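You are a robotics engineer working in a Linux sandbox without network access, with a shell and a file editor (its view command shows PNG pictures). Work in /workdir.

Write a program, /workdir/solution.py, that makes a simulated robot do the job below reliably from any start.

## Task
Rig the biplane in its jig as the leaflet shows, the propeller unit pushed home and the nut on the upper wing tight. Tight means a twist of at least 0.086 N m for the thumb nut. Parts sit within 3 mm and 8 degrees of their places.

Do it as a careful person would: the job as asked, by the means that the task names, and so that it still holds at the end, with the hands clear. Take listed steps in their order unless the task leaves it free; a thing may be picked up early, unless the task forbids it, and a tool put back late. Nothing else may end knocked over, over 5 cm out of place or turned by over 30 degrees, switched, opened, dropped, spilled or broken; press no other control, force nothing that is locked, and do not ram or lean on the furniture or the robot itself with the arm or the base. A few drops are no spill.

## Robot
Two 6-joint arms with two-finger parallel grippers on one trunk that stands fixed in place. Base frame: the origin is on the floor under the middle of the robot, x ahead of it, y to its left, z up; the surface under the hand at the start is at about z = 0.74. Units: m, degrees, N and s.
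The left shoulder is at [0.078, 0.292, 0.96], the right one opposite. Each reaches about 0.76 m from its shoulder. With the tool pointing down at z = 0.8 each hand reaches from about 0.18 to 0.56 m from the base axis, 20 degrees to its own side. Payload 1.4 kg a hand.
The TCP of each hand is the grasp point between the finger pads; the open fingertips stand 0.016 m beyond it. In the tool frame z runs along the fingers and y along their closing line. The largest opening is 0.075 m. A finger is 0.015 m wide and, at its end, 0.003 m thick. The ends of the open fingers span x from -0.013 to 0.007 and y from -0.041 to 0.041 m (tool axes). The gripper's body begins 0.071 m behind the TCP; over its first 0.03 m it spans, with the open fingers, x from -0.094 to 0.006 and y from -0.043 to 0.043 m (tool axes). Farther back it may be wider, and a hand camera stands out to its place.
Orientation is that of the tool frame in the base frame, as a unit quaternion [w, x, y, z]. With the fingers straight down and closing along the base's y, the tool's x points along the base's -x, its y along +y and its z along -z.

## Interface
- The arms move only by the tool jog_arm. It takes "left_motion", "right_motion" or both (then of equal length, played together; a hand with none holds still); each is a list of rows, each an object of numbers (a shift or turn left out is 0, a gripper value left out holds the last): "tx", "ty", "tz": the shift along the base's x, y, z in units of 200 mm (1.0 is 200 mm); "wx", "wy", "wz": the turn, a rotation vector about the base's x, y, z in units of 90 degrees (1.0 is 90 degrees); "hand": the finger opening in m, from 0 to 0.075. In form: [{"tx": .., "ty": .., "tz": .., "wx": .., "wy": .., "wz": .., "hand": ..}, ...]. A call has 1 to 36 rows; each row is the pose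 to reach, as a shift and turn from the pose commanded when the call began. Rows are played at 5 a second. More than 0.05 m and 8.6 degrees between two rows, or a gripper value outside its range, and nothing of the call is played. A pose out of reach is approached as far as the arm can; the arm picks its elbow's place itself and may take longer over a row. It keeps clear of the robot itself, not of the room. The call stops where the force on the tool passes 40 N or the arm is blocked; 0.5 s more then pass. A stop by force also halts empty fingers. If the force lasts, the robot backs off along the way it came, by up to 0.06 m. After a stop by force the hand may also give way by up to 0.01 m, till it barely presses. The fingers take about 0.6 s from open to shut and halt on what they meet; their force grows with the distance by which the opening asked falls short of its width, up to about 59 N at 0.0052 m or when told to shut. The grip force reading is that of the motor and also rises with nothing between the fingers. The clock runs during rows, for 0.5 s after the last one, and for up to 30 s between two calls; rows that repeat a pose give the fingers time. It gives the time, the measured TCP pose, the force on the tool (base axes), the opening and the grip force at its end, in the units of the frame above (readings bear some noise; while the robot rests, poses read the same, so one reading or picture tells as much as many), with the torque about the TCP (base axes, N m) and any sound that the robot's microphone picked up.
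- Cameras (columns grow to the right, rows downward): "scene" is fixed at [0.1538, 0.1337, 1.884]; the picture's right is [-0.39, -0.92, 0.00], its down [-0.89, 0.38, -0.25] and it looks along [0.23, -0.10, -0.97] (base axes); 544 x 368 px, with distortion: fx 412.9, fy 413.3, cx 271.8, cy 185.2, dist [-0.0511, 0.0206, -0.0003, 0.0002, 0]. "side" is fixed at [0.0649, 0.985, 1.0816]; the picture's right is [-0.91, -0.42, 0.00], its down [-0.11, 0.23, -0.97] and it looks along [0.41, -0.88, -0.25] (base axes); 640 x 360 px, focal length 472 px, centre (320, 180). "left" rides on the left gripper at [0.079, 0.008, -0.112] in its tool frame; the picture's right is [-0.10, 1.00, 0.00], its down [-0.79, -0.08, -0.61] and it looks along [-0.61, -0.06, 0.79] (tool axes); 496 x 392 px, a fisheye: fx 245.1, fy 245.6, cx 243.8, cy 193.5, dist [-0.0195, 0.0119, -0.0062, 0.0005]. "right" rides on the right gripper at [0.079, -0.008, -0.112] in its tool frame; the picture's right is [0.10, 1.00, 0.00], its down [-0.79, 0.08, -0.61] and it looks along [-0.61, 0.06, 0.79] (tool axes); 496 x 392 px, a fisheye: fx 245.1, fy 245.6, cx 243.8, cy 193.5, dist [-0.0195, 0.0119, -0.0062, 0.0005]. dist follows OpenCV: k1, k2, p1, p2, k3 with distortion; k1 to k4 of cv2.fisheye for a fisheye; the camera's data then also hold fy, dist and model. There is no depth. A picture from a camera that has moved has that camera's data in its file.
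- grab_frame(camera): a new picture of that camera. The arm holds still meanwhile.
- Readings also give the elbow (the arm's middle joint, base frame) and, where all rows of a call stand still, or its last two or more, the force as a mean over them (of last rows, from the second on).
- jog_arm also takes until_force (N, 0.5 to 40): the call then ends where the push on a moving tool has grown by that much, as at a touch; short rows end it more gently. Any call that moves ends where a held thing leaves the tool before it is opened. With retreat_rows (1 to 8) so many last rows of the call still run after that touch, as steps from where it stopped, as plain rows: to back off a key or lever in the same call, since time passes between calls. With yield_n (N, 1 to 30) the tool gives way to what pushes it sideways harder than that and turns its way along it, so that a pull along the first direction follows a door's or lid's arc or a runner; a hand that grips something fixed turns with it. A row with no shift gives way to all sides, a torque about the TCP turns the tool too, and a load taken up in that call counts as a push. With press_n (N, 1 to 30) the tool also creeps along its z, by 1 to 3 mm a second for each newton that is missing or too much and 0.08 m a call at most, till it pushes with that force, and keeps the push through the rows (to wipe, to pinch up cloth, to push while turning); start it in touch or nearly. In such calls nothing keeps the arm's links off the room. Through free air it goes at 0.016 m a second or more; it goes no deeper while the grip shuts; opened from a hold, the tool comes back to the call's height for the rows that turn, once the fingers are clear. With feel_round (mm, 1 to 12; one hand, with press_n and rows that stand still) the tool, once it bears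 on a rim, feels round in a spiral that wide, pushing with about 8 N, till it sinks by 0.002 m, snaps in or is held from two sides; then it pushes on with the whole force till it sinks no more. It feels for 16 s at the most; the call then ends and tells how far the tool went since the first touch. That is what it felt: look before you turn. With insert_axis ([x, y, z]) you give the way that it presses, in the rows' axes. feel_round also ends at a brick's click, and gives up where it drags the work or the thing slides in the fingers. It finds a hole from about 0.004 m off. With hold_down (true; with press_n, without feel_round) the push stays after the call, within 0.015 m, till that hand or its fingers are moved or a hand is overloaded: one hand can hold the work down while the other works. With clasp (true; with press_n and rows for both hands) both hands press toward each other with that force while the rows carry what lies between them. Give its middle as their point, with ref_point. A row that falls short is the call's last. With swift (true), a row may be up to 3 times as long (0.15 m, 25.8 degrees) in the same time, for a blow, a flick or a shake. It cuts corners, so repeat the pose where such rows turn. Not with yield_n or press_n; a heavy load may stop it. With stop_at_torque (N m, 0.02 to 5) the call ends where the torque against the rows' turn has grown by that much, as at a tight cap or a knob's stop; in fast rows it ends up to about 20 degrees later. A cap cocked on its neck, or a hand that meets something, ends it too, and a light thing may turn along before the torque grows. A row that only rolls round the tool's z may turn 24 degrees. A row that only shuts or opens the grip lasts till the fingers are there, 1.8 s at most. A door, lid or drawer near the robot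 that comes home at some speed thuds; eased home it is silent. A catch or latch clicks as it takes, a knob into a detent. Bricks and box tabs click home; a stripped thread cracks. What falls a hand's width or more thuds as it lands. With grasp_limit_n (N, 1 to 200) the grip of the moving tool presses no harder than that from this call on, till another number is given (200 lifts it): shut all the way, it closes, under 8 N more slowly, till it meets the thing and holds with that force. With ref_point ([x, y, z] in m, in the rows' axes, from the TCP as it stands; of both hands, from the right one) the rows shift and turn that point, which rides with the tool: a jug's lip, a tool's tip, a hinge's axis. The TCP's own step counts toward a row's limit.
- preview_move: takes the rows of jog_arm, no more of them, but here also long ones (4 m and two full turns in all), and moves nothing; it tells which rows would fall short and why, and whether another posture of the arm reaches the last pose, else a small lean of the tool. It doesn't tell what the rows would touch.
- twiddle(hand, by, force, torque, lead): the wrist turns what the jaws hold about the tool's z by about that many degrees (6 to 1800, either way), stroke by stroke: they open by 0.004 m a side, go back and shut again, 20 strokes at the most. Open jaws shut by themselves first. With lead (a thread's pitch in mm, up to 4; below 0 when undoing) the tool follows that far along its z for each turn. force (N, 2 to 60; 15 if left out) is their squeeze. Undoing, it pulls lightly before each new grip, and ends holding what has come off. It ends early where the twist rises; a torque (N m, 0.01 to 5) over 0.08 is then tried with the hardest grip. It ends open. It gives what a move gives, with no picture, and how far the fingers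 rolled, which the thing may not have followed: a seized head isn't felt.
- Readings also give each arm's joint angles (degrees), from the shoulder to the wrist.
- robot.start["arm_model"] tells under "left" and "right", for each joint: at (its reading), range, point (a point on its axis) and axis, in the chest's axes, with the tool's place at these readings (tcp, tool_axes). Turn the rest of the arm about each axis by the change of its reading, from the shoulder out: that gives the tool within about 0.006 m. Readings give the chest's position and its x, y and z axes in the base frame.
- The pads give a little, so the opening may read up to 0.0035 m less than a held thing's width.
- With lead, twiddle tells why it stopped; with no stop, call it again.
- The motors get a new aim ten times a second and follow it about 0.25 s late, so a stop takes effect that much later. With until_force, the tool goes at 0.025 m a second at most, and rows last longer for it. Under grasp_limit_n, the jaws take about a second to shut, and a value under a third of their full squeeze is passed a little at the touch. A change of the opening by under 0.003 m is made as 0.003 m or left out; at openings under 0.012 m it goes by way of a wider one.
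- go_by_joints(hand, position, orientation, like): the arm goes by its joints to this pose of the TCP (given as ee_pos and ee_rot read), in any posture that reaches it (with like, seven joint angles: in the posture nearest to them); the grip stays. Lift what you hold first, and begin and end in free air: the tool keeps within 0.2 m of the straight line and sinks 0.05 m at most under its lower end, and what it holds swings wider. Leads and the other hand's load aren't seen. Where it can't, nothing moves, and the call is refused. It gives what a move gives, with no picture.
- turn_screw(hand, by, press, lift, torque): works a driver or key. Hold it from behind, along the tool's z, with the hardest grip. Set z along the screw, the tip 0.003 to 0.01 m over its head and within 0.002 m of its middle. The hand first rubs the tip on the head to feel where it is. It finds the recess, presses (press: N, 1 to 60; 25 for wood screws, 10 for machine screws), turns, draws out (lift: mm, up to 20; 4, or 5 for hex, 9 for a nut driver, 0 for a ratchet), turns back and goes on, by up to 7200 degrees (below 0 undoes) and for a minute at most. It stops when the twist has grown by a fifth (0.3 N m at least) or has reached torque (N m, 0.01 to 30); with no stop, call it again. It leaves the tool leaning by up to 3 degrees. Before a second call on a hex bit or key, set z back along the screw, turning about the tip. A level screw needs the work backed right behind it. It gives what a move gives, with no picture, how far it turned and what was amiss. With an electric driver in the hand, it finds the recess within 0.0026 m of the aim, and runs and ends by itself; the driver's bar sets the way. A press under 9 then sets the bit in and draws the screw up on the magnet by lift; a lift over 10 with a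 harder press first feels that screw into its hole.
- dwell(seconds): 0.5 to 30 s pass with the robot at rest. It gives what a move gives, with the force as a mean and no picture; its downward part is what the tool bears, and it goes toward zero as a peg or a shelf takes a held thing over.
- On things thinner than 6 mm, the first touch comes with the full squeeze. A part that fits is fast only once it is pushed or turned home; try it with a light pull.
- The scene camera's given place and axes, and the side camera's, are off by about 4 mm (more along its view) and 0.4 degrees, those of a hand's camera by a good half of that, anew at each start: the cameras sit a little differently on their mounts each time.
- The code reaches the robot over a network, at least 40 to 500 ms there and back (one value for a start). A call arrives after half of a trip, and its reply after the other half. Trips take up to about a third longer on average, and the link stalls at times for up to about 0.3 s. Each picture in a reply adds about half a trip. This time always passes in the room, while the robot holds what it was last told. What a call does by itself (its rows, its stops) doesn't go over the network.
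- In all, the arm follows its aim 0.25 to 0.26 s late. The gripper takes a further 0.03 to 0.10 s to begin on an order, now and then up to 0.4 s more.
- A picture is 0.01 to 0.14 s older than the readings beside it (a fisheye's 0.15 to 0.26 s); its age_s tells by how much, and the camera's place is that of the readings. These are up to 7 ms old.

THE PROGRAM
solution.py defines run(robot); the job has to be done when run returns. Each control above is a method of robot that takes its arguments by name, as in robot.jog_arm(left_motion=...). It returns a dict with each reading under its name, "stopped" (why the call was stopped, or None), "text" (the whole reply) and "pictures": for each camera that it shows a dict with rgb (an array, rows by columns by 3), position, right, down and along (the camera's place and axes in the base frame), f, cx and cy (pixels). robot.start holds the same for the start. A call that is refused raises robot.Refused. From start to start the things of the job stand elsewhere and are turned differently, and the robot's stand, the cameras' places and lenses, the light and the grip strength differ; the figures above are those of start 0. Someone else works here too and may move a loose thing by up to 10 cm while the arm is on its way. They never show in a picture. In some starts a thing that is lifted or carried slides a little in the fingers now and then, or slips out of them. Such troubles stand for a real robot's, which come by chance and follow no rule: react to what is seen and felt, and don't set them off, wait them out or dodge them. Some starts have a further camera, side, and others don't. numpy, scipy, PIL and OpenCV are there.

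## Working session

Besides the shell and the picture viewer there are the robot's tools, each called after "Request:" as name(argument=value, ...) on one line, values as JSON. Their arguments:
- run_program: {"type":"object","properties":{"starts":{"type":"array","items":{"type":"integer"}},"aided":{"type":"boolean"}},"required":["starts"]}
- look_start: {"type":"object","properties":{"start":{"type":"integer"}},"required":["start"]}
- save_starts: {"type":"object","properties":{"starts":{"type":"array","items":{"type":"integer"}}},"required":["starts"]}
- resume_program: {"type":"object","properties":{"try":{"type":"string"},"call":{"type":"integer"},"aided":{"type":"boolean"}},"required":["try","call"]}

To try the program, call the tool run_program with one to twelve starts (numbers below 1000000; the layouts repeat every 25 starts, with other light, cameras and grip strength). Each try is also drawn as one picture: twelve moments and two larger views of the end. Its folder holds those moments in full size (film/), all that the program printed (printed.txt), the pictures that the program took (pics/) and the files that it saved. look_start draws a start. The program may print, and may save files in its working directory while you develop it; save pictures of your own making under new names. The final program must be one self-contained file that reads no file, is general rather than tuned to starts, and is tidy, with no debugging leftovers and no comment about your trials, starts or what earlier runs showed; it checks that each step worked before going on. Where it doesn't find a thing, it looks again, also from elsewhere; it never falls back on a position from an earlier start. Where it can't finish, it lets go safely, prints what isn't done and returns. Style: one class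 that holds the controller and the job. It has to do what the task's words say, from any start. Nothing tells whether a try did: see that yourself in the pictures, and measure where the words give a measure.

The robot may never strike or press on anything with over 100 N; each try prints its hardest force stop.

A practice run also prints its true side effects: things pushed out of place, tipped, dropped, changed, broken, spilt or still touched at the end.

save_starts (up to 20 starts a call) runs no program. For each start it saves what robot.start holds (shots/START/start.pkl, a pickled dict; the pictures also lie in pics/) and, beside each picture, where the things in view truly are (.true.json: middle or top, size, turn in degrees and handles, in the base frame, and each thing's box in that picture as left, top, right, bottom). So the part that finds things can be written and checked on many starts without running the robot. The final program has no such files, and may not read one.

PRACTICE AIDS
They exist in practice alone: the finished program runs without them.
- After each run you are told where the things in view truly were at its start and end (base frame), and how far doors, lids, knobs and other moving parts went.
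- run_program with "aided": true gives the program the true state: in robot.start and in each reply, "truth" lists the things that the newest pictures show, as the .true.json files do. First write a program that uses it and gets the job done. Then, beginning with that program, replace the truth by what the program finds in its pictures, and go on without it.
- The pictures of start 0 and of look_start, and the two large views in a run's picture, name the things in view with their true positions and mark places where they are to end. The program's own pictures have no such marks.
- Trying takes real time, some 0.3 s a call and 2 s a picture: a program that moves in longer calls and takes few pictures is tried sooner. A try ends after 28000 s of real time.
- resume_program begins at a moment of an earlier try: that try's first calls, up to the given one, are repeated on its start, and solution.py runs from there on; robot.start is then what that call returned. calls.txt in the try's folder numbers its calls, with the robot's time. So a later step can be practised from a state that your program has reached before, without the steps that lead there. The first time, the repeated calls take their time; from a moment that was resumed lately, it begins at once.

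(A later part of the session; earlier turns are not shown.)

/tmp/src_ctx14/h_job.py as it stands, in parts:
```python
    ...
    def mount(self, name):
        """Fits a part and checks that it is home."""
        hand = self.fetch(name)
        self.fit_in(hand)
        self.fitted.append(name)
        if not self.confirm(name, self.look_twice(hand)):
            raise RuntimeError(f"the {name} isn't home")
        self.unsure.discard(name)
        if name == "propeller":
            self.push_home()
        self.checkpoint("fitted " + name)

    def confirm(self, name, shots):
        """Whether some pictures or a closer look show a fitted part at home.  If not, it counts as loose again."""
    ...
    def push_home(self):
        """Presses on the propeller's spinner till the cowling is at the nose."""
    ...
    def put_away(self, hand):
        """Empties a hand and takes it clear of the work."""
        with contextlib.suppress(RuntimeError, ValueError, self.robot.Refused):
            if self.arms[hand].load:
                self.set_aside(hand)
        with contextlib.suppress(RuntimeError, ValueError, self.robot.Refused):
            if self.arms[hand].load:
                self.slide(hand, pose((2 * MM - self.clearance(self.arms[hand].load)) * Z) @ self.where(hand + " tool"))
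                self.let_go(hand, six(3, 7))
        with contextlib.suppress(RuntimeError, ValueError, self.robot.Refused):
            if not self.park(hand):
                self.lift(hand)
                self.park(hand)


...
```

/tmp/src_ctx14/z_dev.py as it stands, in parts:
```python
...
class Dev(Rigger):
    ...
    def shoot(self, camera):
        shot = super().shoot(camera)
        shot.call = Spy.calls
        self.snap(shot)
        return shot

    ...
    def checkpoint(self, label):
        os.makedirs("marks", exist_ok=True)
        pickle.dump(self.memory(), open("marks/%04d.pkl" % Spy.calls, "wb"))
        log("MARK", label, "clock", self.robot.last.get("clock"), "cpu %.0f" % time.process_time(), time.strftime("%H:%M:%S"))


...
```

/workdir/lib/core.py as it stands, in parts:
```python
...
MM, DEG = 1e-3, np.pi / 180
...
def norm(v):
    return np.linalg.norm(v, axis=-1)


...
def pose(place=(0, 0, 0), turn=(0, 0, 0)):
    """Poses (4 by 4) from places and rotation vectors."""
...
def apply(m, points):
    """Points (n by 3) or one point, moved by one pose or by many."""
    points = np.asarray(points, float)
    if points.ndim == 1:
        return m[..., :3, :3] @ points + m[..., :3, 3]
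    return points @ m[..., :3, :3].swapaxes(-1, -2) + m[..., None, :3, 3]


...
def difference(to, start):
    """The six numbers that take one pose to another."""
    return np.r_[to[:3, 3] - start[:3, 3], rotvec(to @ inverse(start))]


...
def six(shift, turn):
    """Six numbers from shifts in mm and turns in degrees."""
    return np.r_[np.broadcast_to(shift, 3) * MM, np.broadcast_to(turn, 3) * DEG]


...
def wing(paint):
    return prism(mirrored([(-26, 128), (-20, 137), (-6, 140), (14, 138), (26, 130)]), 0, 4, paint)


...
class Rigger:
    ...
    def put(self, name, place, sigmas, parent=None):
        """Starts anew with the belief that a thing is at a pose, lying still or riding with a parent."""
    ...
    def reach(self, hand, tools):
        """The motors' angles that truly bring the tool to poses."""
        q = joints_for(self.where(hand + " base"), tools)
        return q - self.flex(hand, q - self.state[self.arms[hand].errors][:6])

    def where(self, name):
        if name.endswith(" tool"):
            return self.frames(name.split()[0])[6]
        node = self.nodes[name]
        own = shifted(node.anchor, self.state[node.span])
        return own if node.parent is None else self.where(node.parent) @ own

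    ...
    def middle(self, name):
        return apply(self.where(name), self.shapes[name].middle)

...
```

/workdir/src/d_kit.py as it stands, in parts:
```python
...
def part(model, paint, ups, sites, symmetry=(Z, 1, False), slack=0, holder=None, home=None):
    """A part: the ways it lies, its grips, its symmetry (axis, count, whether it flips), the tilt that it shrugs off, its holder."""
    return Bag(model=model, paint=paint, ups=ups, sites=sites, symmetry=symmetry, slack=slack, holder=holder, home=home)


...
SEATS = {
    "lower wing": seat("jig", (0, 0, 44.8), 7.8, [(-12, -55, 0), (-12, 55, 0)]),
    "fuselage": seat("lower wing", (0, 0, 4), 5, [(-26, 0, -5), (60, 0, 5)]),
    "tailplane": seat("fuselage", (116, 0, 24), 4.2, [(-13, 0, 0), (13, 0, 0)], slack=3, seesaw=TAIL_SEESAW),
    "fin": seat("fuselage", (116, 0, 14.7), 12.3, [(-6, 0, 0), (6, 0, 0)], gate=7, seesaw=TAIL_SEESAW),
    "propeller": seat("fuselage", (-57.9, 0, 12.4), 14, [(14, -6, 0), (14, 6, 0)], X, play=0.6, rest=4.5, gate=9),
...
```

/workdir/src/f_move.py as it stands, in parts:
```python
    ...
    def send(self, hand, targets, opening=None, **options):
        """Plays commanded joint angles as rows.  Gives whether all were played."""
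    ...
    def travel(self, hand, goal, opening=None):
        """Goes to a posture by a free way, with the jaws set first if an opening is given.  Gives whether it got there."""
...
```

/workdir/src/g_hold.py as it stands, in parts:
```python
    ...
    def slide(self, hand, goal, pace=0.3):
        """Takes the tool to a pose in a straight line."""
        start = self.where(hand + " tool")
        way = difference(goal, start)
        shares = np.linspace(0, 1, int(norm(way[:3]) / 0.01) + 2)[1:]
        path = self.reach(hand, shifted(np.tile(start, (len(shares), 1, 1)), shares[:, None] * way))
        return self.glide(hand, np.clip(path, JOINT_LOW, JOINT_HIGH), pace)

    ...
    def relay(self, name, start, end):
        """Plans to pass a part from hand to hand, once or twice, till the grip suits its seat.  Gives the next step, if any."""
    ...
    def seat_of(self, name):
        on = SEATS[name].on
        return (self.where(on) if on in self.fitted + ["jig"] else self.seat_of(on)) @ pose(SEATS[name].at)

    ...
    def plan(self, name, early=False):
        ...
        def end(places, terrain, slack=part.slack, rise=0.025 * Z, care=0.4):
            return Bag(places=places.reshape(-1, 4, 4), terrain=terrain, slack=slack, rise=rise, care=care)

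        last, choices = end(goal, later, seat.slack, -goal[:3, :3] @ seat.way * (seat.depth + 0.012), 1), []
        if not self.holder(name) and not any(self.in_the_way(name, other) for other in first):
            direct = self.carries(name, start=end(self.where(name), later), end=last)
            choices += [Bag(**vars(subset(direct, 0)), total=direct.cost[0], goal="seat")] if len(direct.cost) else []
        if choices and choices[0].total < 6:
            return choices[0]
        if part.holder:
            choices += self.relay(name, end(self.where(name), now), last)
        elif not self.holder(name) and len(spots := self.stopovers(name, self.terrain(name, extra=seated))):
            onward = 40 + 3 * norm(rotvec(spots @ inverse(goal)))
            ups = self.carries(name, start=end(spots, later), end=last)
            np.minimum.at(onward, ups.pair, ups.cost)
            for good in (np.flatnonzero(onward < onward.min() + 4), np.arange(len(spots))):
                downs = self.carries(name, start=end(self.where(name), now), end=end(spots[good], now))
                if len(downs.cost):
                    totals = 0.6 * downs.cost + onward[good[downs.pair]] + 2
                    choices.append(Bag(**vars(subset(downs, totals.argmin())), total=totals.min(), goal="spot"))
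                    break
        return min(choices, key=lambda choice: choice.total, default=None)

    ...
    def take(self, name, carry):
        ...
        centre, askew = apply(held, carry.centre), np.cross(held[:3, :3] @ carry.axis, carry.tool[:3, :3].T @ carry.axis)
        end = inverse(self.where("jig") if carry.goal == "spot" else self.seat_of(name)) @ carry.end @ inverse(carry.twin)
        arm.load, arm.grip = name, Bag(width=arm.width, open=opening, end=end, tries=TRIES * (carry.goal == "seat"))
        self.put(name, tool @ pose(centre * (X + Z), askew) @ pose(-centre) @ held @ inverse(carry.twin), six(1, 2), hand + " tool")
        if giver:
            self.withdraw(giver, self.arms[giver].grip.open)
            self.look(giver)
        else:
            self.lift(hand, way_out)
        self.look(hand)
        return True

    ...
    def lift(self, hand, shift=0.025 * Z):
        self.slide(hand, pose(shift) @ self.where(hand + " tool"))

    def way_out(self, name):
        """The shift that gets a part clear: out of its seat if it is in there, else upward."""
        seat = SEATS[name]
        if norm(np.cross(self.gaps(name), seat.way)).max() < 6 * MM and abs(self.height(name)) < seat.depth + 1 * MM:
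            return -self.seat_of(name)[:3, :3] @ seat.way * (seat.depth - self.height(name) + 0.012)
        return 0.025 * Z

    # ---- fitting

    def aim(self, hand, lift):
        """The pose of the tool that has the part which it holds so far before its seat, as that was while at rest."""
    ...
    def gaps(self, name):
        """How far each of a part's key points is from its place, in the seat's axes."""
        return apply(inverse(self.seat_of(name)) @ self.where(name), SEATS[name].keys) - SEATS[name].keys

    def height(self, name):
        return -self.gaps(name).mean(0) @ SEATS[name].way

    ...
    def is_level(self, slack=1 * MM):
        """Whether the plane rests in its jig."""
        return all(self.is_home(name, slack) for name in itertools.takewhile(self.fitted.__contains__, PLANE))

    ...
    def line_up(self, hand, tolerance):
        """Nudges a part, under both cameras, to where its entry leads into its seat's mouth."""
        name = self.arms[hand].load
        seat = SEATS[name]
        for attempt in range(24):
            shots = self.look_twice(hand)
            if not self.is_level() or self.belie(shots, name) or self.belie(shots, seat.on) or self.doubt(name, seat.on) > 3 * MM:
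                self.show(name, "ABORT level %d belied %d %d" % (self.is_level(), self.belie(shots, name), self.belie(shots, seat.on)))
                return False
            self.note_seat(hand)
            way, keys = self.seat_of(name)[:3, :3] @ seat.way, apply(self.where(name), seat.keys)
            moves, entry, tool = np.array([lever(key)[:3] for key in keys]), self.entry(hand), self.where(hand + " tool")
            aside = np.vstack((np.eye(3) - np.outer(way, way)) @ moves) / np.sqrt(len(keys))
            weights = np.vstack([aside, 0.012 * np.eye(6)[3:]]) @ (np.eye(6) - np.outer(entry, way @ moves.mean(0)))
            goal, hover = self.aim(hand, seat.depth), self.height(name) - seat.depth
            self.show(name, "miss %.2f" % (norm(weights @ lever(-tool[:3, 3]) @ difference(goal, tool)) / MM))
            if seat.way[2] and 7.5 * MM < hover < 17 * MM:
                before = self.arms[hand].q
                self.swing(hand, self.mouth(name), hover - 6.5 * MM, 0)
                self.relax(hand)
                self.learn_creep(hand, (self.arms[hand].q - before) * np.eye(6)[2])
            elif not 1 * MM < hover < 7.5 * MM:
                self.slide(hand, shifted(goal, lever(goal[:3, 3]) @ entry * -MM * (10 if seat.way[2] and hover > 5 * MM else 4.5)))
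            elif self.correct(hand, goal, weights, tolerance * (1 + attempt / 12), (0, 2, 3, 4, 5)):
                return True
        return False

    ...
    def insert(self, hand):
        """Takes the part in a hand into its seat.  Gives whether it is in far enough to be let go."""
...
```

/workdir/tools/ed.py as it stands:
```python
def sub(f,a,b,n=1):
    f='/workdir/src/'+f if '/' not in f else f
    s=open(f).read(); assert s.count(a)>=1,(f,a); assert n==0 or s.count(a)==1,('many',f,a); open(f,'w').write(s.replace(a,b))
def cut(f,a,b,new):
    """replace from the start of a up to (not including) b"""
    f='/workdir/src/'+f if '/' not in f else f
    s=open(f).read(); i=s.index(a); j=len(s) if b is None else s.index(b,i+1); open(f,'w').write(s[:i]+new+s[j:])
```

```bash
cd /workdir; python3 - <<'E'
import sys; sys.path.insert(0,'tools')
from ed import *
g='src/g_hold.py'
sub(g,'return (self.where(on) if on in self.fitted + ["jig"] else self.seat_of(on)) @ pose(SEATS[name].at)','return (self.where(on) if on in self.fitted + ["jig"] or name in self.fitted else self.seat_of(on)) @ pose(SEATS[name].at)')
cut(g,'    def way_out(self, name):','    # ---- fitting','''    def way_out(self, name):
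        """The shifts that get a part clear: out of its seat if it is in there, else upward.
        A fuselage that has ridden up goes back over its seat first, or its wheels would lift the wing."""
        seat, axes = SEATS[name], self.seat_of(name)[:3, :3]
        aside = self.gaps(name).mean(0) + self.height(name) * seat.way
        if norm(aside) > (16 if name == "fuselage" else 6) * MM or abs(self.height(name)) > seat.depth + 1 * MM:
            return [0.025 * Z]
        return [1.5 * MM * Z - axes @ aside] * int(name == "fuselage" and norm(aside) > 2 * MM) + [-axes @ seat.way * (seat.depth - self.height(name) + 0.012)]

''')
sub(g,'''            self.lift(hand, way_out)
''','''            for shift in way_out:
                self.lift(hand, shift)
''')
h='src/h_job.py'
sub(h,'''            self.push_home()
        self.checkpoint("fitted " + name)''','''            self.push_home()
        if not self.is_level(1.5 * MM):
            raise RuntimeError("the plane doesn't rest in its jig")
        self.checkpoint("fitted " + name)''')
sub(h,'''            if self.arms[hand].load:
                self.slide(hand, pose((2''','''            if self.arms[hand].load:
                over = apply(self.where("jig"), (-0.06, 0.18 * np.sign(self.arms[hand].base[1, 3]), 0.15)) - self.middle(self.arms[hand].load)
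                self.travel(hand, self.reach(hand, pose(over) @ self.where(hand + " tool")))
                self.slide(hand, pose((2''')
E
grep -n "way_out" src/*.py | cut -c1-140; f(){ W=130 tools/lg.sh $1 $2 $3 | sed -E 's/ doubt.*//; s/ +/ /g; s/gaps \[ ?([^ ]+) ([^ ]+) ([^ ]+) [^]]*\]/\1 \2 \3/' | grep -v "reseat\|edging\|settle" | cut -c1-110; }; f 045_start324 177 270; f 045_start314 443 572
```

```text
src/g_hold.py:269:        hand, giver, way_out = HANDS[carry.hand], self.holder(name), self.way_out(name)
src/g_hold.py:302:            for shift in way_out:
src/g_hold.py:470:    def way_out(self, name):
[177] MARK ready fuselage clock 413.2 cpu 70 18:57:25
[179] miss 4.84 -3.22 0.62 13.67 rot [-0.09 7.06 -0.88]
[182] miss 1.44 1.35 -0.85 14.66 rot [-0.55 6.07 0.07]
[185] miss 1.42 1.42 -0.8 14.67 rot [-0.53 6.03 -0.05]
[188] miss 1.41 1.47 -0.89 14.7 rot [-0.55 6. -0.04]
[191] miss 1.40 1.55 -0.88 14.76 rot [-0.58 5.99 -0.06]
[194] miss 1.40 1.62 -0.94 14.77 rot [-0.66 6. -0. ]
[197] miss 1.40 1.63 -0.83 14.74 rot [-0.57 5.99 -0.2 ]
[200] miss 1.39 1.7 -1. 14.8 rot [-0.66 5.97 -0.04]
[203] miss 1.40 1.78 -1. 14.83 rot [-0.68 5.96 -0.06]
[206] miss 1.40 1.83 -0.99 14.88 rot [-0.65 5.95 -0.16]
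[209] miss 1.41 1.93 -1.12 14.96 rot [-0.73 5.94 -0.04]
[212] miss 1.43 2. -1.06 14.99 rot [-0.64 5.89 -0.23]
[215] miss 1.40 1.96 -1.06 15.07 rot [-0.74 5.89 -0.08]
[218] miss 1.41 2. -1.07 15. rot [-0.75 5.89 -0.09]
[221] miss 1.40 1.94 -1.14 15.03 rot [-0.78 5.92 0.02]
[224] miss 1.41 1.94 -1.17 15.05 rot [-0.74 5.88 -0.06]
[227] miss 1.44 2.06 -1.28 15.11 rot [-0.74 5.85 -0.08]
[230] miss 1.45 2.16 -1.29 15.22 rot [-0.75 5.85 -0.08]
[233] miss 1.48 2.21 -1.36 15.2 rot [-0.76 5.83 -0.09]
[236] miss 1.48 2.51 -0.79 15.36 rot [-0.63 5.73 -0.03]
[239] miss 1.48 2.38 -1.29 15.35 rot [-0.75 5.79 -0.09]
[242] miss 1.46 1.48 -0.78 15.23 rot [-0.68 6. -0.12]
[245] miss 1.45 1.57 -0.93 15.3 rot [-0.75 6. 0.02]
[248] miss 1.45 1.56 -0.92 15.32 rot [-0.68 6.01 -0.04]
[252] miss 2.47 -0.68 0.52 9.36 rot [0.23 0.24 0.33]
[255] miss 1.33 0.33 -0.08 9.76 rot [ 0.2 0.03 -0.1 ]
[258] miss 0.36 1.38 -0.75 10.13 rot [ 0.02 -0.18 0.01]
[266] swung 0.28 -0.25 3. rot [ 0.34 0.4 -0.01]
[266] MARK entered fuselage clock 488.1 cpu 90 18:59:44
[269] lowered 0.72 -0.42 0.66 rot [ 0.04 -0.13 0.07]
[269] MARK inserted fuselage clock 491.2 cpu 90 18:59:50
[443] inspect propeller True [-57.8 -0.82 59.9 0.26 -2.41 -0.21]
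[443] MARK fitted propeller clock 930.4 cpu 141 19:07:08
[445] inspect pylon True [ 255.82 -270.47 -0.07 -70.99 -0.41 0.09]
[445] plan pylon right seat 4.2 lean 49 49 at [ 0. -1.62 15.95] 2.9s
[456] take pylon True width 33.9 force 27.2 off plan [ 0.27 0.81 -0.71 -1.87 -1.02 0.73]
[458] refit pylon 0.30 -> 0.41 [-0.21 0.93 -0.86 2.69 0.8 0.19]
[461] MARK ready pylon clock 975.5 cpu 147 19:07:57
[462] refit pylon 0.32 -> 0.46 [-0.15 0.66 -0.23 1.5 0.01 0.16]
[463] miss 7.12 -4.48 -2.52 44.26 rot [1.49 4.19 8.81]
[466] refit pylon 0.35 -> 0.47 [-0.01 4.94 -0.22 3.97 0.58 1.92]
[467] miss 7.18 -4.49 -2.43 42.52 rot [ 2.5 4.37 11.87]
[470] miss 2.82 2.54 -1.22 49.25 rot [1.55 5.1 8.09]
[477] miss 2.88 1.13 -1.96 41.73 rot [0.93 5.88 7.81]
[479] refit pylon 0.30 -> 0.41 [ 0.44 2.16 -0.23 4.7 -1.45 1.76]
[480] miss 2.63 2.37 -0.98 42.52 rot [1.74 5.42 7.66]
[483] miss 2.31 1.86 0.13 43.64 rot [1.79 7.32 5.49]
[487] miss 2.25 1.4 -0.25 41.05 rot [1.33 7.62 5.23]
[490] miss 2.23 1.52 -0.27 41.11 rot [1.25 7.59 5.08]
[493] miss 2.18 1.29 -0.24 41.32 rot [1.26 7.78 4.73]
[496] miss 2.18 1.43 -0.21 41.45 rot [1.3 7.78 4.65]
[499] miss 2.17 1.36 -0.18 41.58 rot [1.26 7.85 4.48]
[502] miss 2.18 1.55 -0.21 41.76 rot [1.21 7.91 4.38]
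[505] miss 2.17 1.39 -0.16 41.95 rot [1.22 8.11 4.17]
[508] miss 2.20 1.75 -0.21 41.99 rot [1.19 7.93 4.25]
[511] miss 2.17 1.27 -0.05 42.21 rot [1.2 8.3 3.82]
[514] miss 2.17 1.49 -0.07 42.29 rot [1.2 8.21 3.9 ]
[517] miss 2.17 1.57 0.02 42.37 rot [1.21 8.23 3.87]
[520] miss 2.19 1.38 0.05 42.57 rot [1.3 8.49 3.63]
[523] miss 2.20 1.63 0.05 42.66 rot [1.31 8.43 3.69]
[526] miss 2.20 1.72 -0.02 42.76 rot [1.33 8.4 3.67]
[529] miss 2.20 1.7 0.01 42.84 rot [1.33 8.48 3.59]
[532] miss 2.19 1.62 0.03 42.93 rot [1.34 8.54 3.47]
[535] miss 2.20 1.71 -0.01 42.98 rot [1.33 8.53 3.47]
[538] miss 2.23 1.85 -0.07 43.09 rot [1.34 8.57 3.43]
[541] refit pylon 0.32 -> 0.43 [-0.2 0. -0.06 -0.06 0.66 -0.03]
[542] miss 3.53 1.95 -2.83 41.75 rot [-0.51 0.79 -0.53]
[545] miss 2.31 0.7 2.69 43.24 rot [0.05 0.19 0.59]
[549] miss 2.33 0.17 2.49 40.06 rot [-0.09 0.52 0.58]
[552] miss 0.88 1.48 -0.09 38.61 rot [-0.92 0.17 0.34]
[555] miss 0.60 0.42 0.69 39.07 rot [-0.72 0.64 0.04]
[558] miss 0.31 0.9 0.31 38.99 rot [-0.79 0.44 0.17]
[564] refit pylon 0.35 -> 0.47 [ 0.28 0.89 0.86 1.95 -0.59 0.56]
[565] swung -0.05 -0.3 30.62 rot [-0.9 0.85 1.27]
[565] MARK entered pylon clock 1066.7 cpu 169 19:10:44
[568] lowered 0.53 0.02 0.15 rot [-0.25 -0.16 0.24]
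[568] MARK inserted pylon clock 1071.0 cpu 169 19:10:52
[572] confirm pylon 0.19 0. -0.56 rot [ 0.54 -0.44 0.42]
[572] MARK fitted pylon clock 1075.8 cpu 170 19:10:58
```

```bash
cd /workdir; python3 - <<'E'
import sys; sys.path.insert(0,'tools')
from ed import *
g='src/g_hold.py'
sub(g,'''            if seat.way[2] and 7.5 * MM < hover < 17 * MM:''','''            askew = norm(difference(goal, tool)[3:]) > (2.2 + attempt / 6) * DEG
            if seat.way[2] and 7.5 * MM < hover < 17 * MM and not askew:''')
sub(g,'elif not 1 * MM < hover < 7.5 * MM:','elif askew or not 1 * MM < hover < 7.5 * MM:')
E
f(){ echo "== $1"; W=130 tools/lg.sh $1 $2 $3 | sed -E 's/ doubt.*//; s/ +/ /g; s/gaps \[ ?([^ ]+) ([^ ]+) ([^ ]+) [^]]*\]/\1 \2 \3/' | grep -v "reseat\|edging\|settle" | cut -c1-110; }; f 045_start314 164 304; f 045_start345 333 463
```

```text
== 045_start314
[166] inspect tailplane True [ 92.21 304.87 14.6 0.2 0.23 0.15]
[166] plan tailplane left hand 11.6 lean 2 2 at [0. 0.97 1.5 ] 6.1s
[177] take tailplane True width 37.4 force 27.1 off plan [-0.63 -0.85 0.55 0.16 0.36 -0.16]
[177] plan tailplane right hand 14.9 lean 91 90 at [ 7.74 -43.07 1.5 ] 3.3s
[196] take tailplane True width 2.3 force 29.4 off plan [-0.33 -0.17 -0.55 0.62 0.21 -0.43]
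[196] plan tailplane left hand 11.8 lean 41 55 at [ 0. 10.67 1.5 ] 2.9s
[217] take tailplane True width 37.1 force 26.2 off plan [-0.91 -0.69 0.13 0.78 -0.1 0.39]
[217] plan tailplane right seat 10.3 lean 104 64 at [ 0. -16. 1.5] 2.6s
[226] take tailplane False width 54.3 force 0.0 off plan [ 4.09 53.73 -29.29 -0.43 -0.23 0.05]
[226] plan tailplane right seat 9.4 lean 67 69 at [ 0. -16. 1.5] 3.1s
[243] take tailplane True width 36.9 force 27.6 off plan [ 0.01 -0.03 -0.36 0.5 0.22 -0.55]
[251] guard 1654 0.018 [0.54 0.54 0.55] [1.11 1.28 1.3 ]
[259] guarding at [-46.93 2.73 28. ] way [ 0.15 -0.11 -0.98] [-0.74 0.61 -0.41 0.47 0.48 0.02]
[259] MARK ready tailplane clock 620.7 cpu 102 19:01:07
[261] miss 3.76 -0.25 -1.13 17.9 rot [-0.25 -0.02 -0.72]
[267] miss 3.97 -2.06 -1.48 10.54 rot [-0.41 0.81 -0.75]
[270] miss 1.18 3.2 -0.08 12.73 rot [ 0.28 -2.42 0.11]
[274] miss 1.74 3.29 -0.17 10.49 rot [ 0.29 -2.28 0.08]
[277] miss 1.28 3.14 0.09 12.03 rot [ 0.31 -0.92 -0.57]
[281] miss 1.37 2.39 -0.11 8.48 rot [ 0.31 -0.48 -0.57]
[284] miss 1.87 3.3 0.18 10.15 rot [ 0.33 -0.45 -0.66]
[287] miss 0.33 1.29 0.07 10.27 rot [ 0.4 0.19 -0.59]
[292] swung -0.44 -0.15 2.74 rot [ 0.3 1.01 -0.46]
[295] refit fuselage 0.35 -> 0.57 [-0.31 -0.56 2.5 -0.23 1.88 0.28]
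[296] shaken -0.24 0.1 0.04 rot [ 0.23 -0.7 -0.74]
[296] MARK entered tailplane clock 659.8 cpu 109 19:02:16
[299] lowered -0.05 -0.73 1.99 rot [-0.07 -0.35 -0.26]
[299] MARK inserted tailplane clock 663.2 cpu 110 19:02:21
[304] confirm tailplane 0.19 -0.46 0.18 rot [ 0.2 -0.4 1.08]
[304] MARK fitted tailplane clock 671.2 cpu 110 19:02:27
== 045_start345
[337] inspect fin True [ 72.16 -400.96 5.16 0.02 1.88 -0.14]
[337] plan fin right seat 0.5 lean 26 28 at [ 1.01 0. 38.34] 0.4s
[354] take fin True width 2.6 force 31.5 off plan [ 0.41 -0.34 -1.62 -0.74 -0.34 0.66]
[361] guard 360 0.018 [0.81 0.81 0.82] [1.74 1.6 1.81]
[369] guarding at [-47.64 1.8 28. ] way [ 0.66 -0.24 -0.71] [-0.08 0.48 -0.2 0.56 -0.73 0.38]
[369] MARK ready fin clock 748.2 cpu 137 19:04:27
[371] miss 3.76 -0.51 1.33 27.51 rot [0.27 0.57 1.29]
[378] miss 3.60 -2.76 0.24 15.86 rot [-0.26 1.64 1.3 ]
[381] miss 1.09 1.81 1.15 17.02 rot [-0. 0.66 0.76]
[384] miss 1.89 -0.63 -0.61 16.55 rot [-0.57 1.12 1.33]
[387] miss 0.66 0.61 0.13 17.05 rot [-0.36 0.86 1.11]
[390] miss 0.36 1.1 0.23 17.14 rot [-0.21 0.75 0.32]
[398] swung 1.7 0.63 11.85 rot [-0.27 0.7 0.3 ]
[402] shaken 1.87 0.79 12.35 rot [-0.63 -0.67 0.1 ]
[405] miss 1.77 -0.85 0.53 16.18 rot [ 0.03 0.35 -0.18]
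[408] miss 1.80 -0.64 -0.51 16.29 rot [-0.44 0.26 0.61]
[411] miss 1.44 2.44 1.1 17.26 rot [-0.09 -0.39 0.56]
[414] miss 1.35 2.35 1.07 17.3 rot [-0.11 -0.43 0.62]
[417] miss 0.69 1.71 0.8 17.29 rot [-0.15 -0.24 0.67]
[420] miss 0.80 0.34 0.23 17.03 rot [-0.24 0.06 0.62]
[423] miss 0.96 1.16 -0.35 17.44 rot [-0.15 -0.18 -0.67]
[426] miss 0.36 1.33 0.63 17.58 rot [ 0.27 -0.14 -1.41]
[434] refit fuselage 0.30 -> 0.67 [-0.17 -0.2 2.68 0.05 1.8 0.37]
[434] swung 1.13 0.85 12.81 rot [ 0.15 -1.87 -1.73]
[438] shaken 2.37 1.61 12.67 rot [-0.04 -2.18 -1.39]
[441] miss 0.56 1.58 1.03 18.02 rot [-0. -0.02 0.08]
[444] miss 0.18 1.14 0.45 17.53 rot [-0.23 -0. 0.29]
[451] swung 0.83 0.24 11.16 rot [-0.46 0.51 0.22]
[455] shaken -0.46 -0.68 5.12 rot [-0.81 1.47 0.73]
[455] MARK entered fin clock 844.5 cpu 152 19:07:09
[458] lowered 0.41 0.21 -0.23 rot [ 0.07 0.31 -0.05]
[458] MARK inserted fin clock 848.0 cpu 152 19:07:16
[463] confirm fin 0.3 0.32 -0.69 rot [ 0.33 0.93 -0.01]
[463] MARK fitted fin clock 854.6 cpu 153 19:07:23
```

```bash
cd /workdir; python3 - <<'E'
import sys; sys.path.insert(0,'tools')
from ed import *
g='src/g_hold.py'
sub(g,'''        if part.holder:
            choices += self.relay(name, end(self.where(name), now), last)
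        elif''','''        if part.holder:
            for good_enough in (9, 11, 100):
                choices += self.relay(name, end(self.where(name), now), last)
                if any(choice.total < good_enough for choice in choices):
                    break
        elif''')
E
cat > /tmp/x1.py <<'E'


class Trial(Dev):
    def trial(self, resumed):
        arm = self.arms["left"]
        self.shoot("right")
        arm.load = None
        self.put("propeller", self.where("propeller"), six(1, 1.5))
        self.send("left", [arm.q + arm.bias] * 3, arm.grip.open)
        self.shoot("right")
        self.shoot("left")
        self.slide("left", self.where("left tool") @ pose(-0.012 * Z))
        self.shoot("right")
        self.shoot("left")
        self.slide("left", self.where("left tool") @ pose(-0.018 * Z))
        self.shoot("right")
        self.shoot("left")
E
echo "/workdir/runs/045_start318 466" > resume.txt; sed -n '/^def make/,/^def single/p' src/z_dev.py; python3 build.py /tmp/x1.py
```

```text
def make(robot, cls):
    robot = Spy(robot)
    if os.path.exists("/workdir/resume.txt"):
        folder, call = open("/workdir/resume.txt").read().split()
        Spy.calls = int(call)
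        robot.start = pickle.load(open("/workdir/runs/%s/start.pkl" % folder, "rb"))
        pickle.dump(robot.start, open("start.pkl", "wb"))
        r = cls(robot)
        vars(r).update(pickle.load(open("/workdir/runs/%s/marks/%04d.pkl" % (folder, int(call)), "rb")))
        return r, True
    pickle.dump(robot.start, open("start.pkl", "wb"))
    return cls(robot), False


def single_thread():
```

```bash
cd /workdir && cat resume.txt; ls; wc -l src/*.py
```

```text
/workdir/runs/045_start318 466
build.py
fit.json
lib
pics
resume.txt
runs
shots
solution.py
src
start0
tools
v
   193 src/a_geometry.py
   271 src/b_models.py
   251 src/c_vision.py
    80 src/d_kit.py
   414 src/e_sense.py
   231 src/f_move.py
   624 src/g_hold.py
    77 src/g_nut.py
   283 src/h_job.py
   182 src/z_dev.py
  2606 total
```

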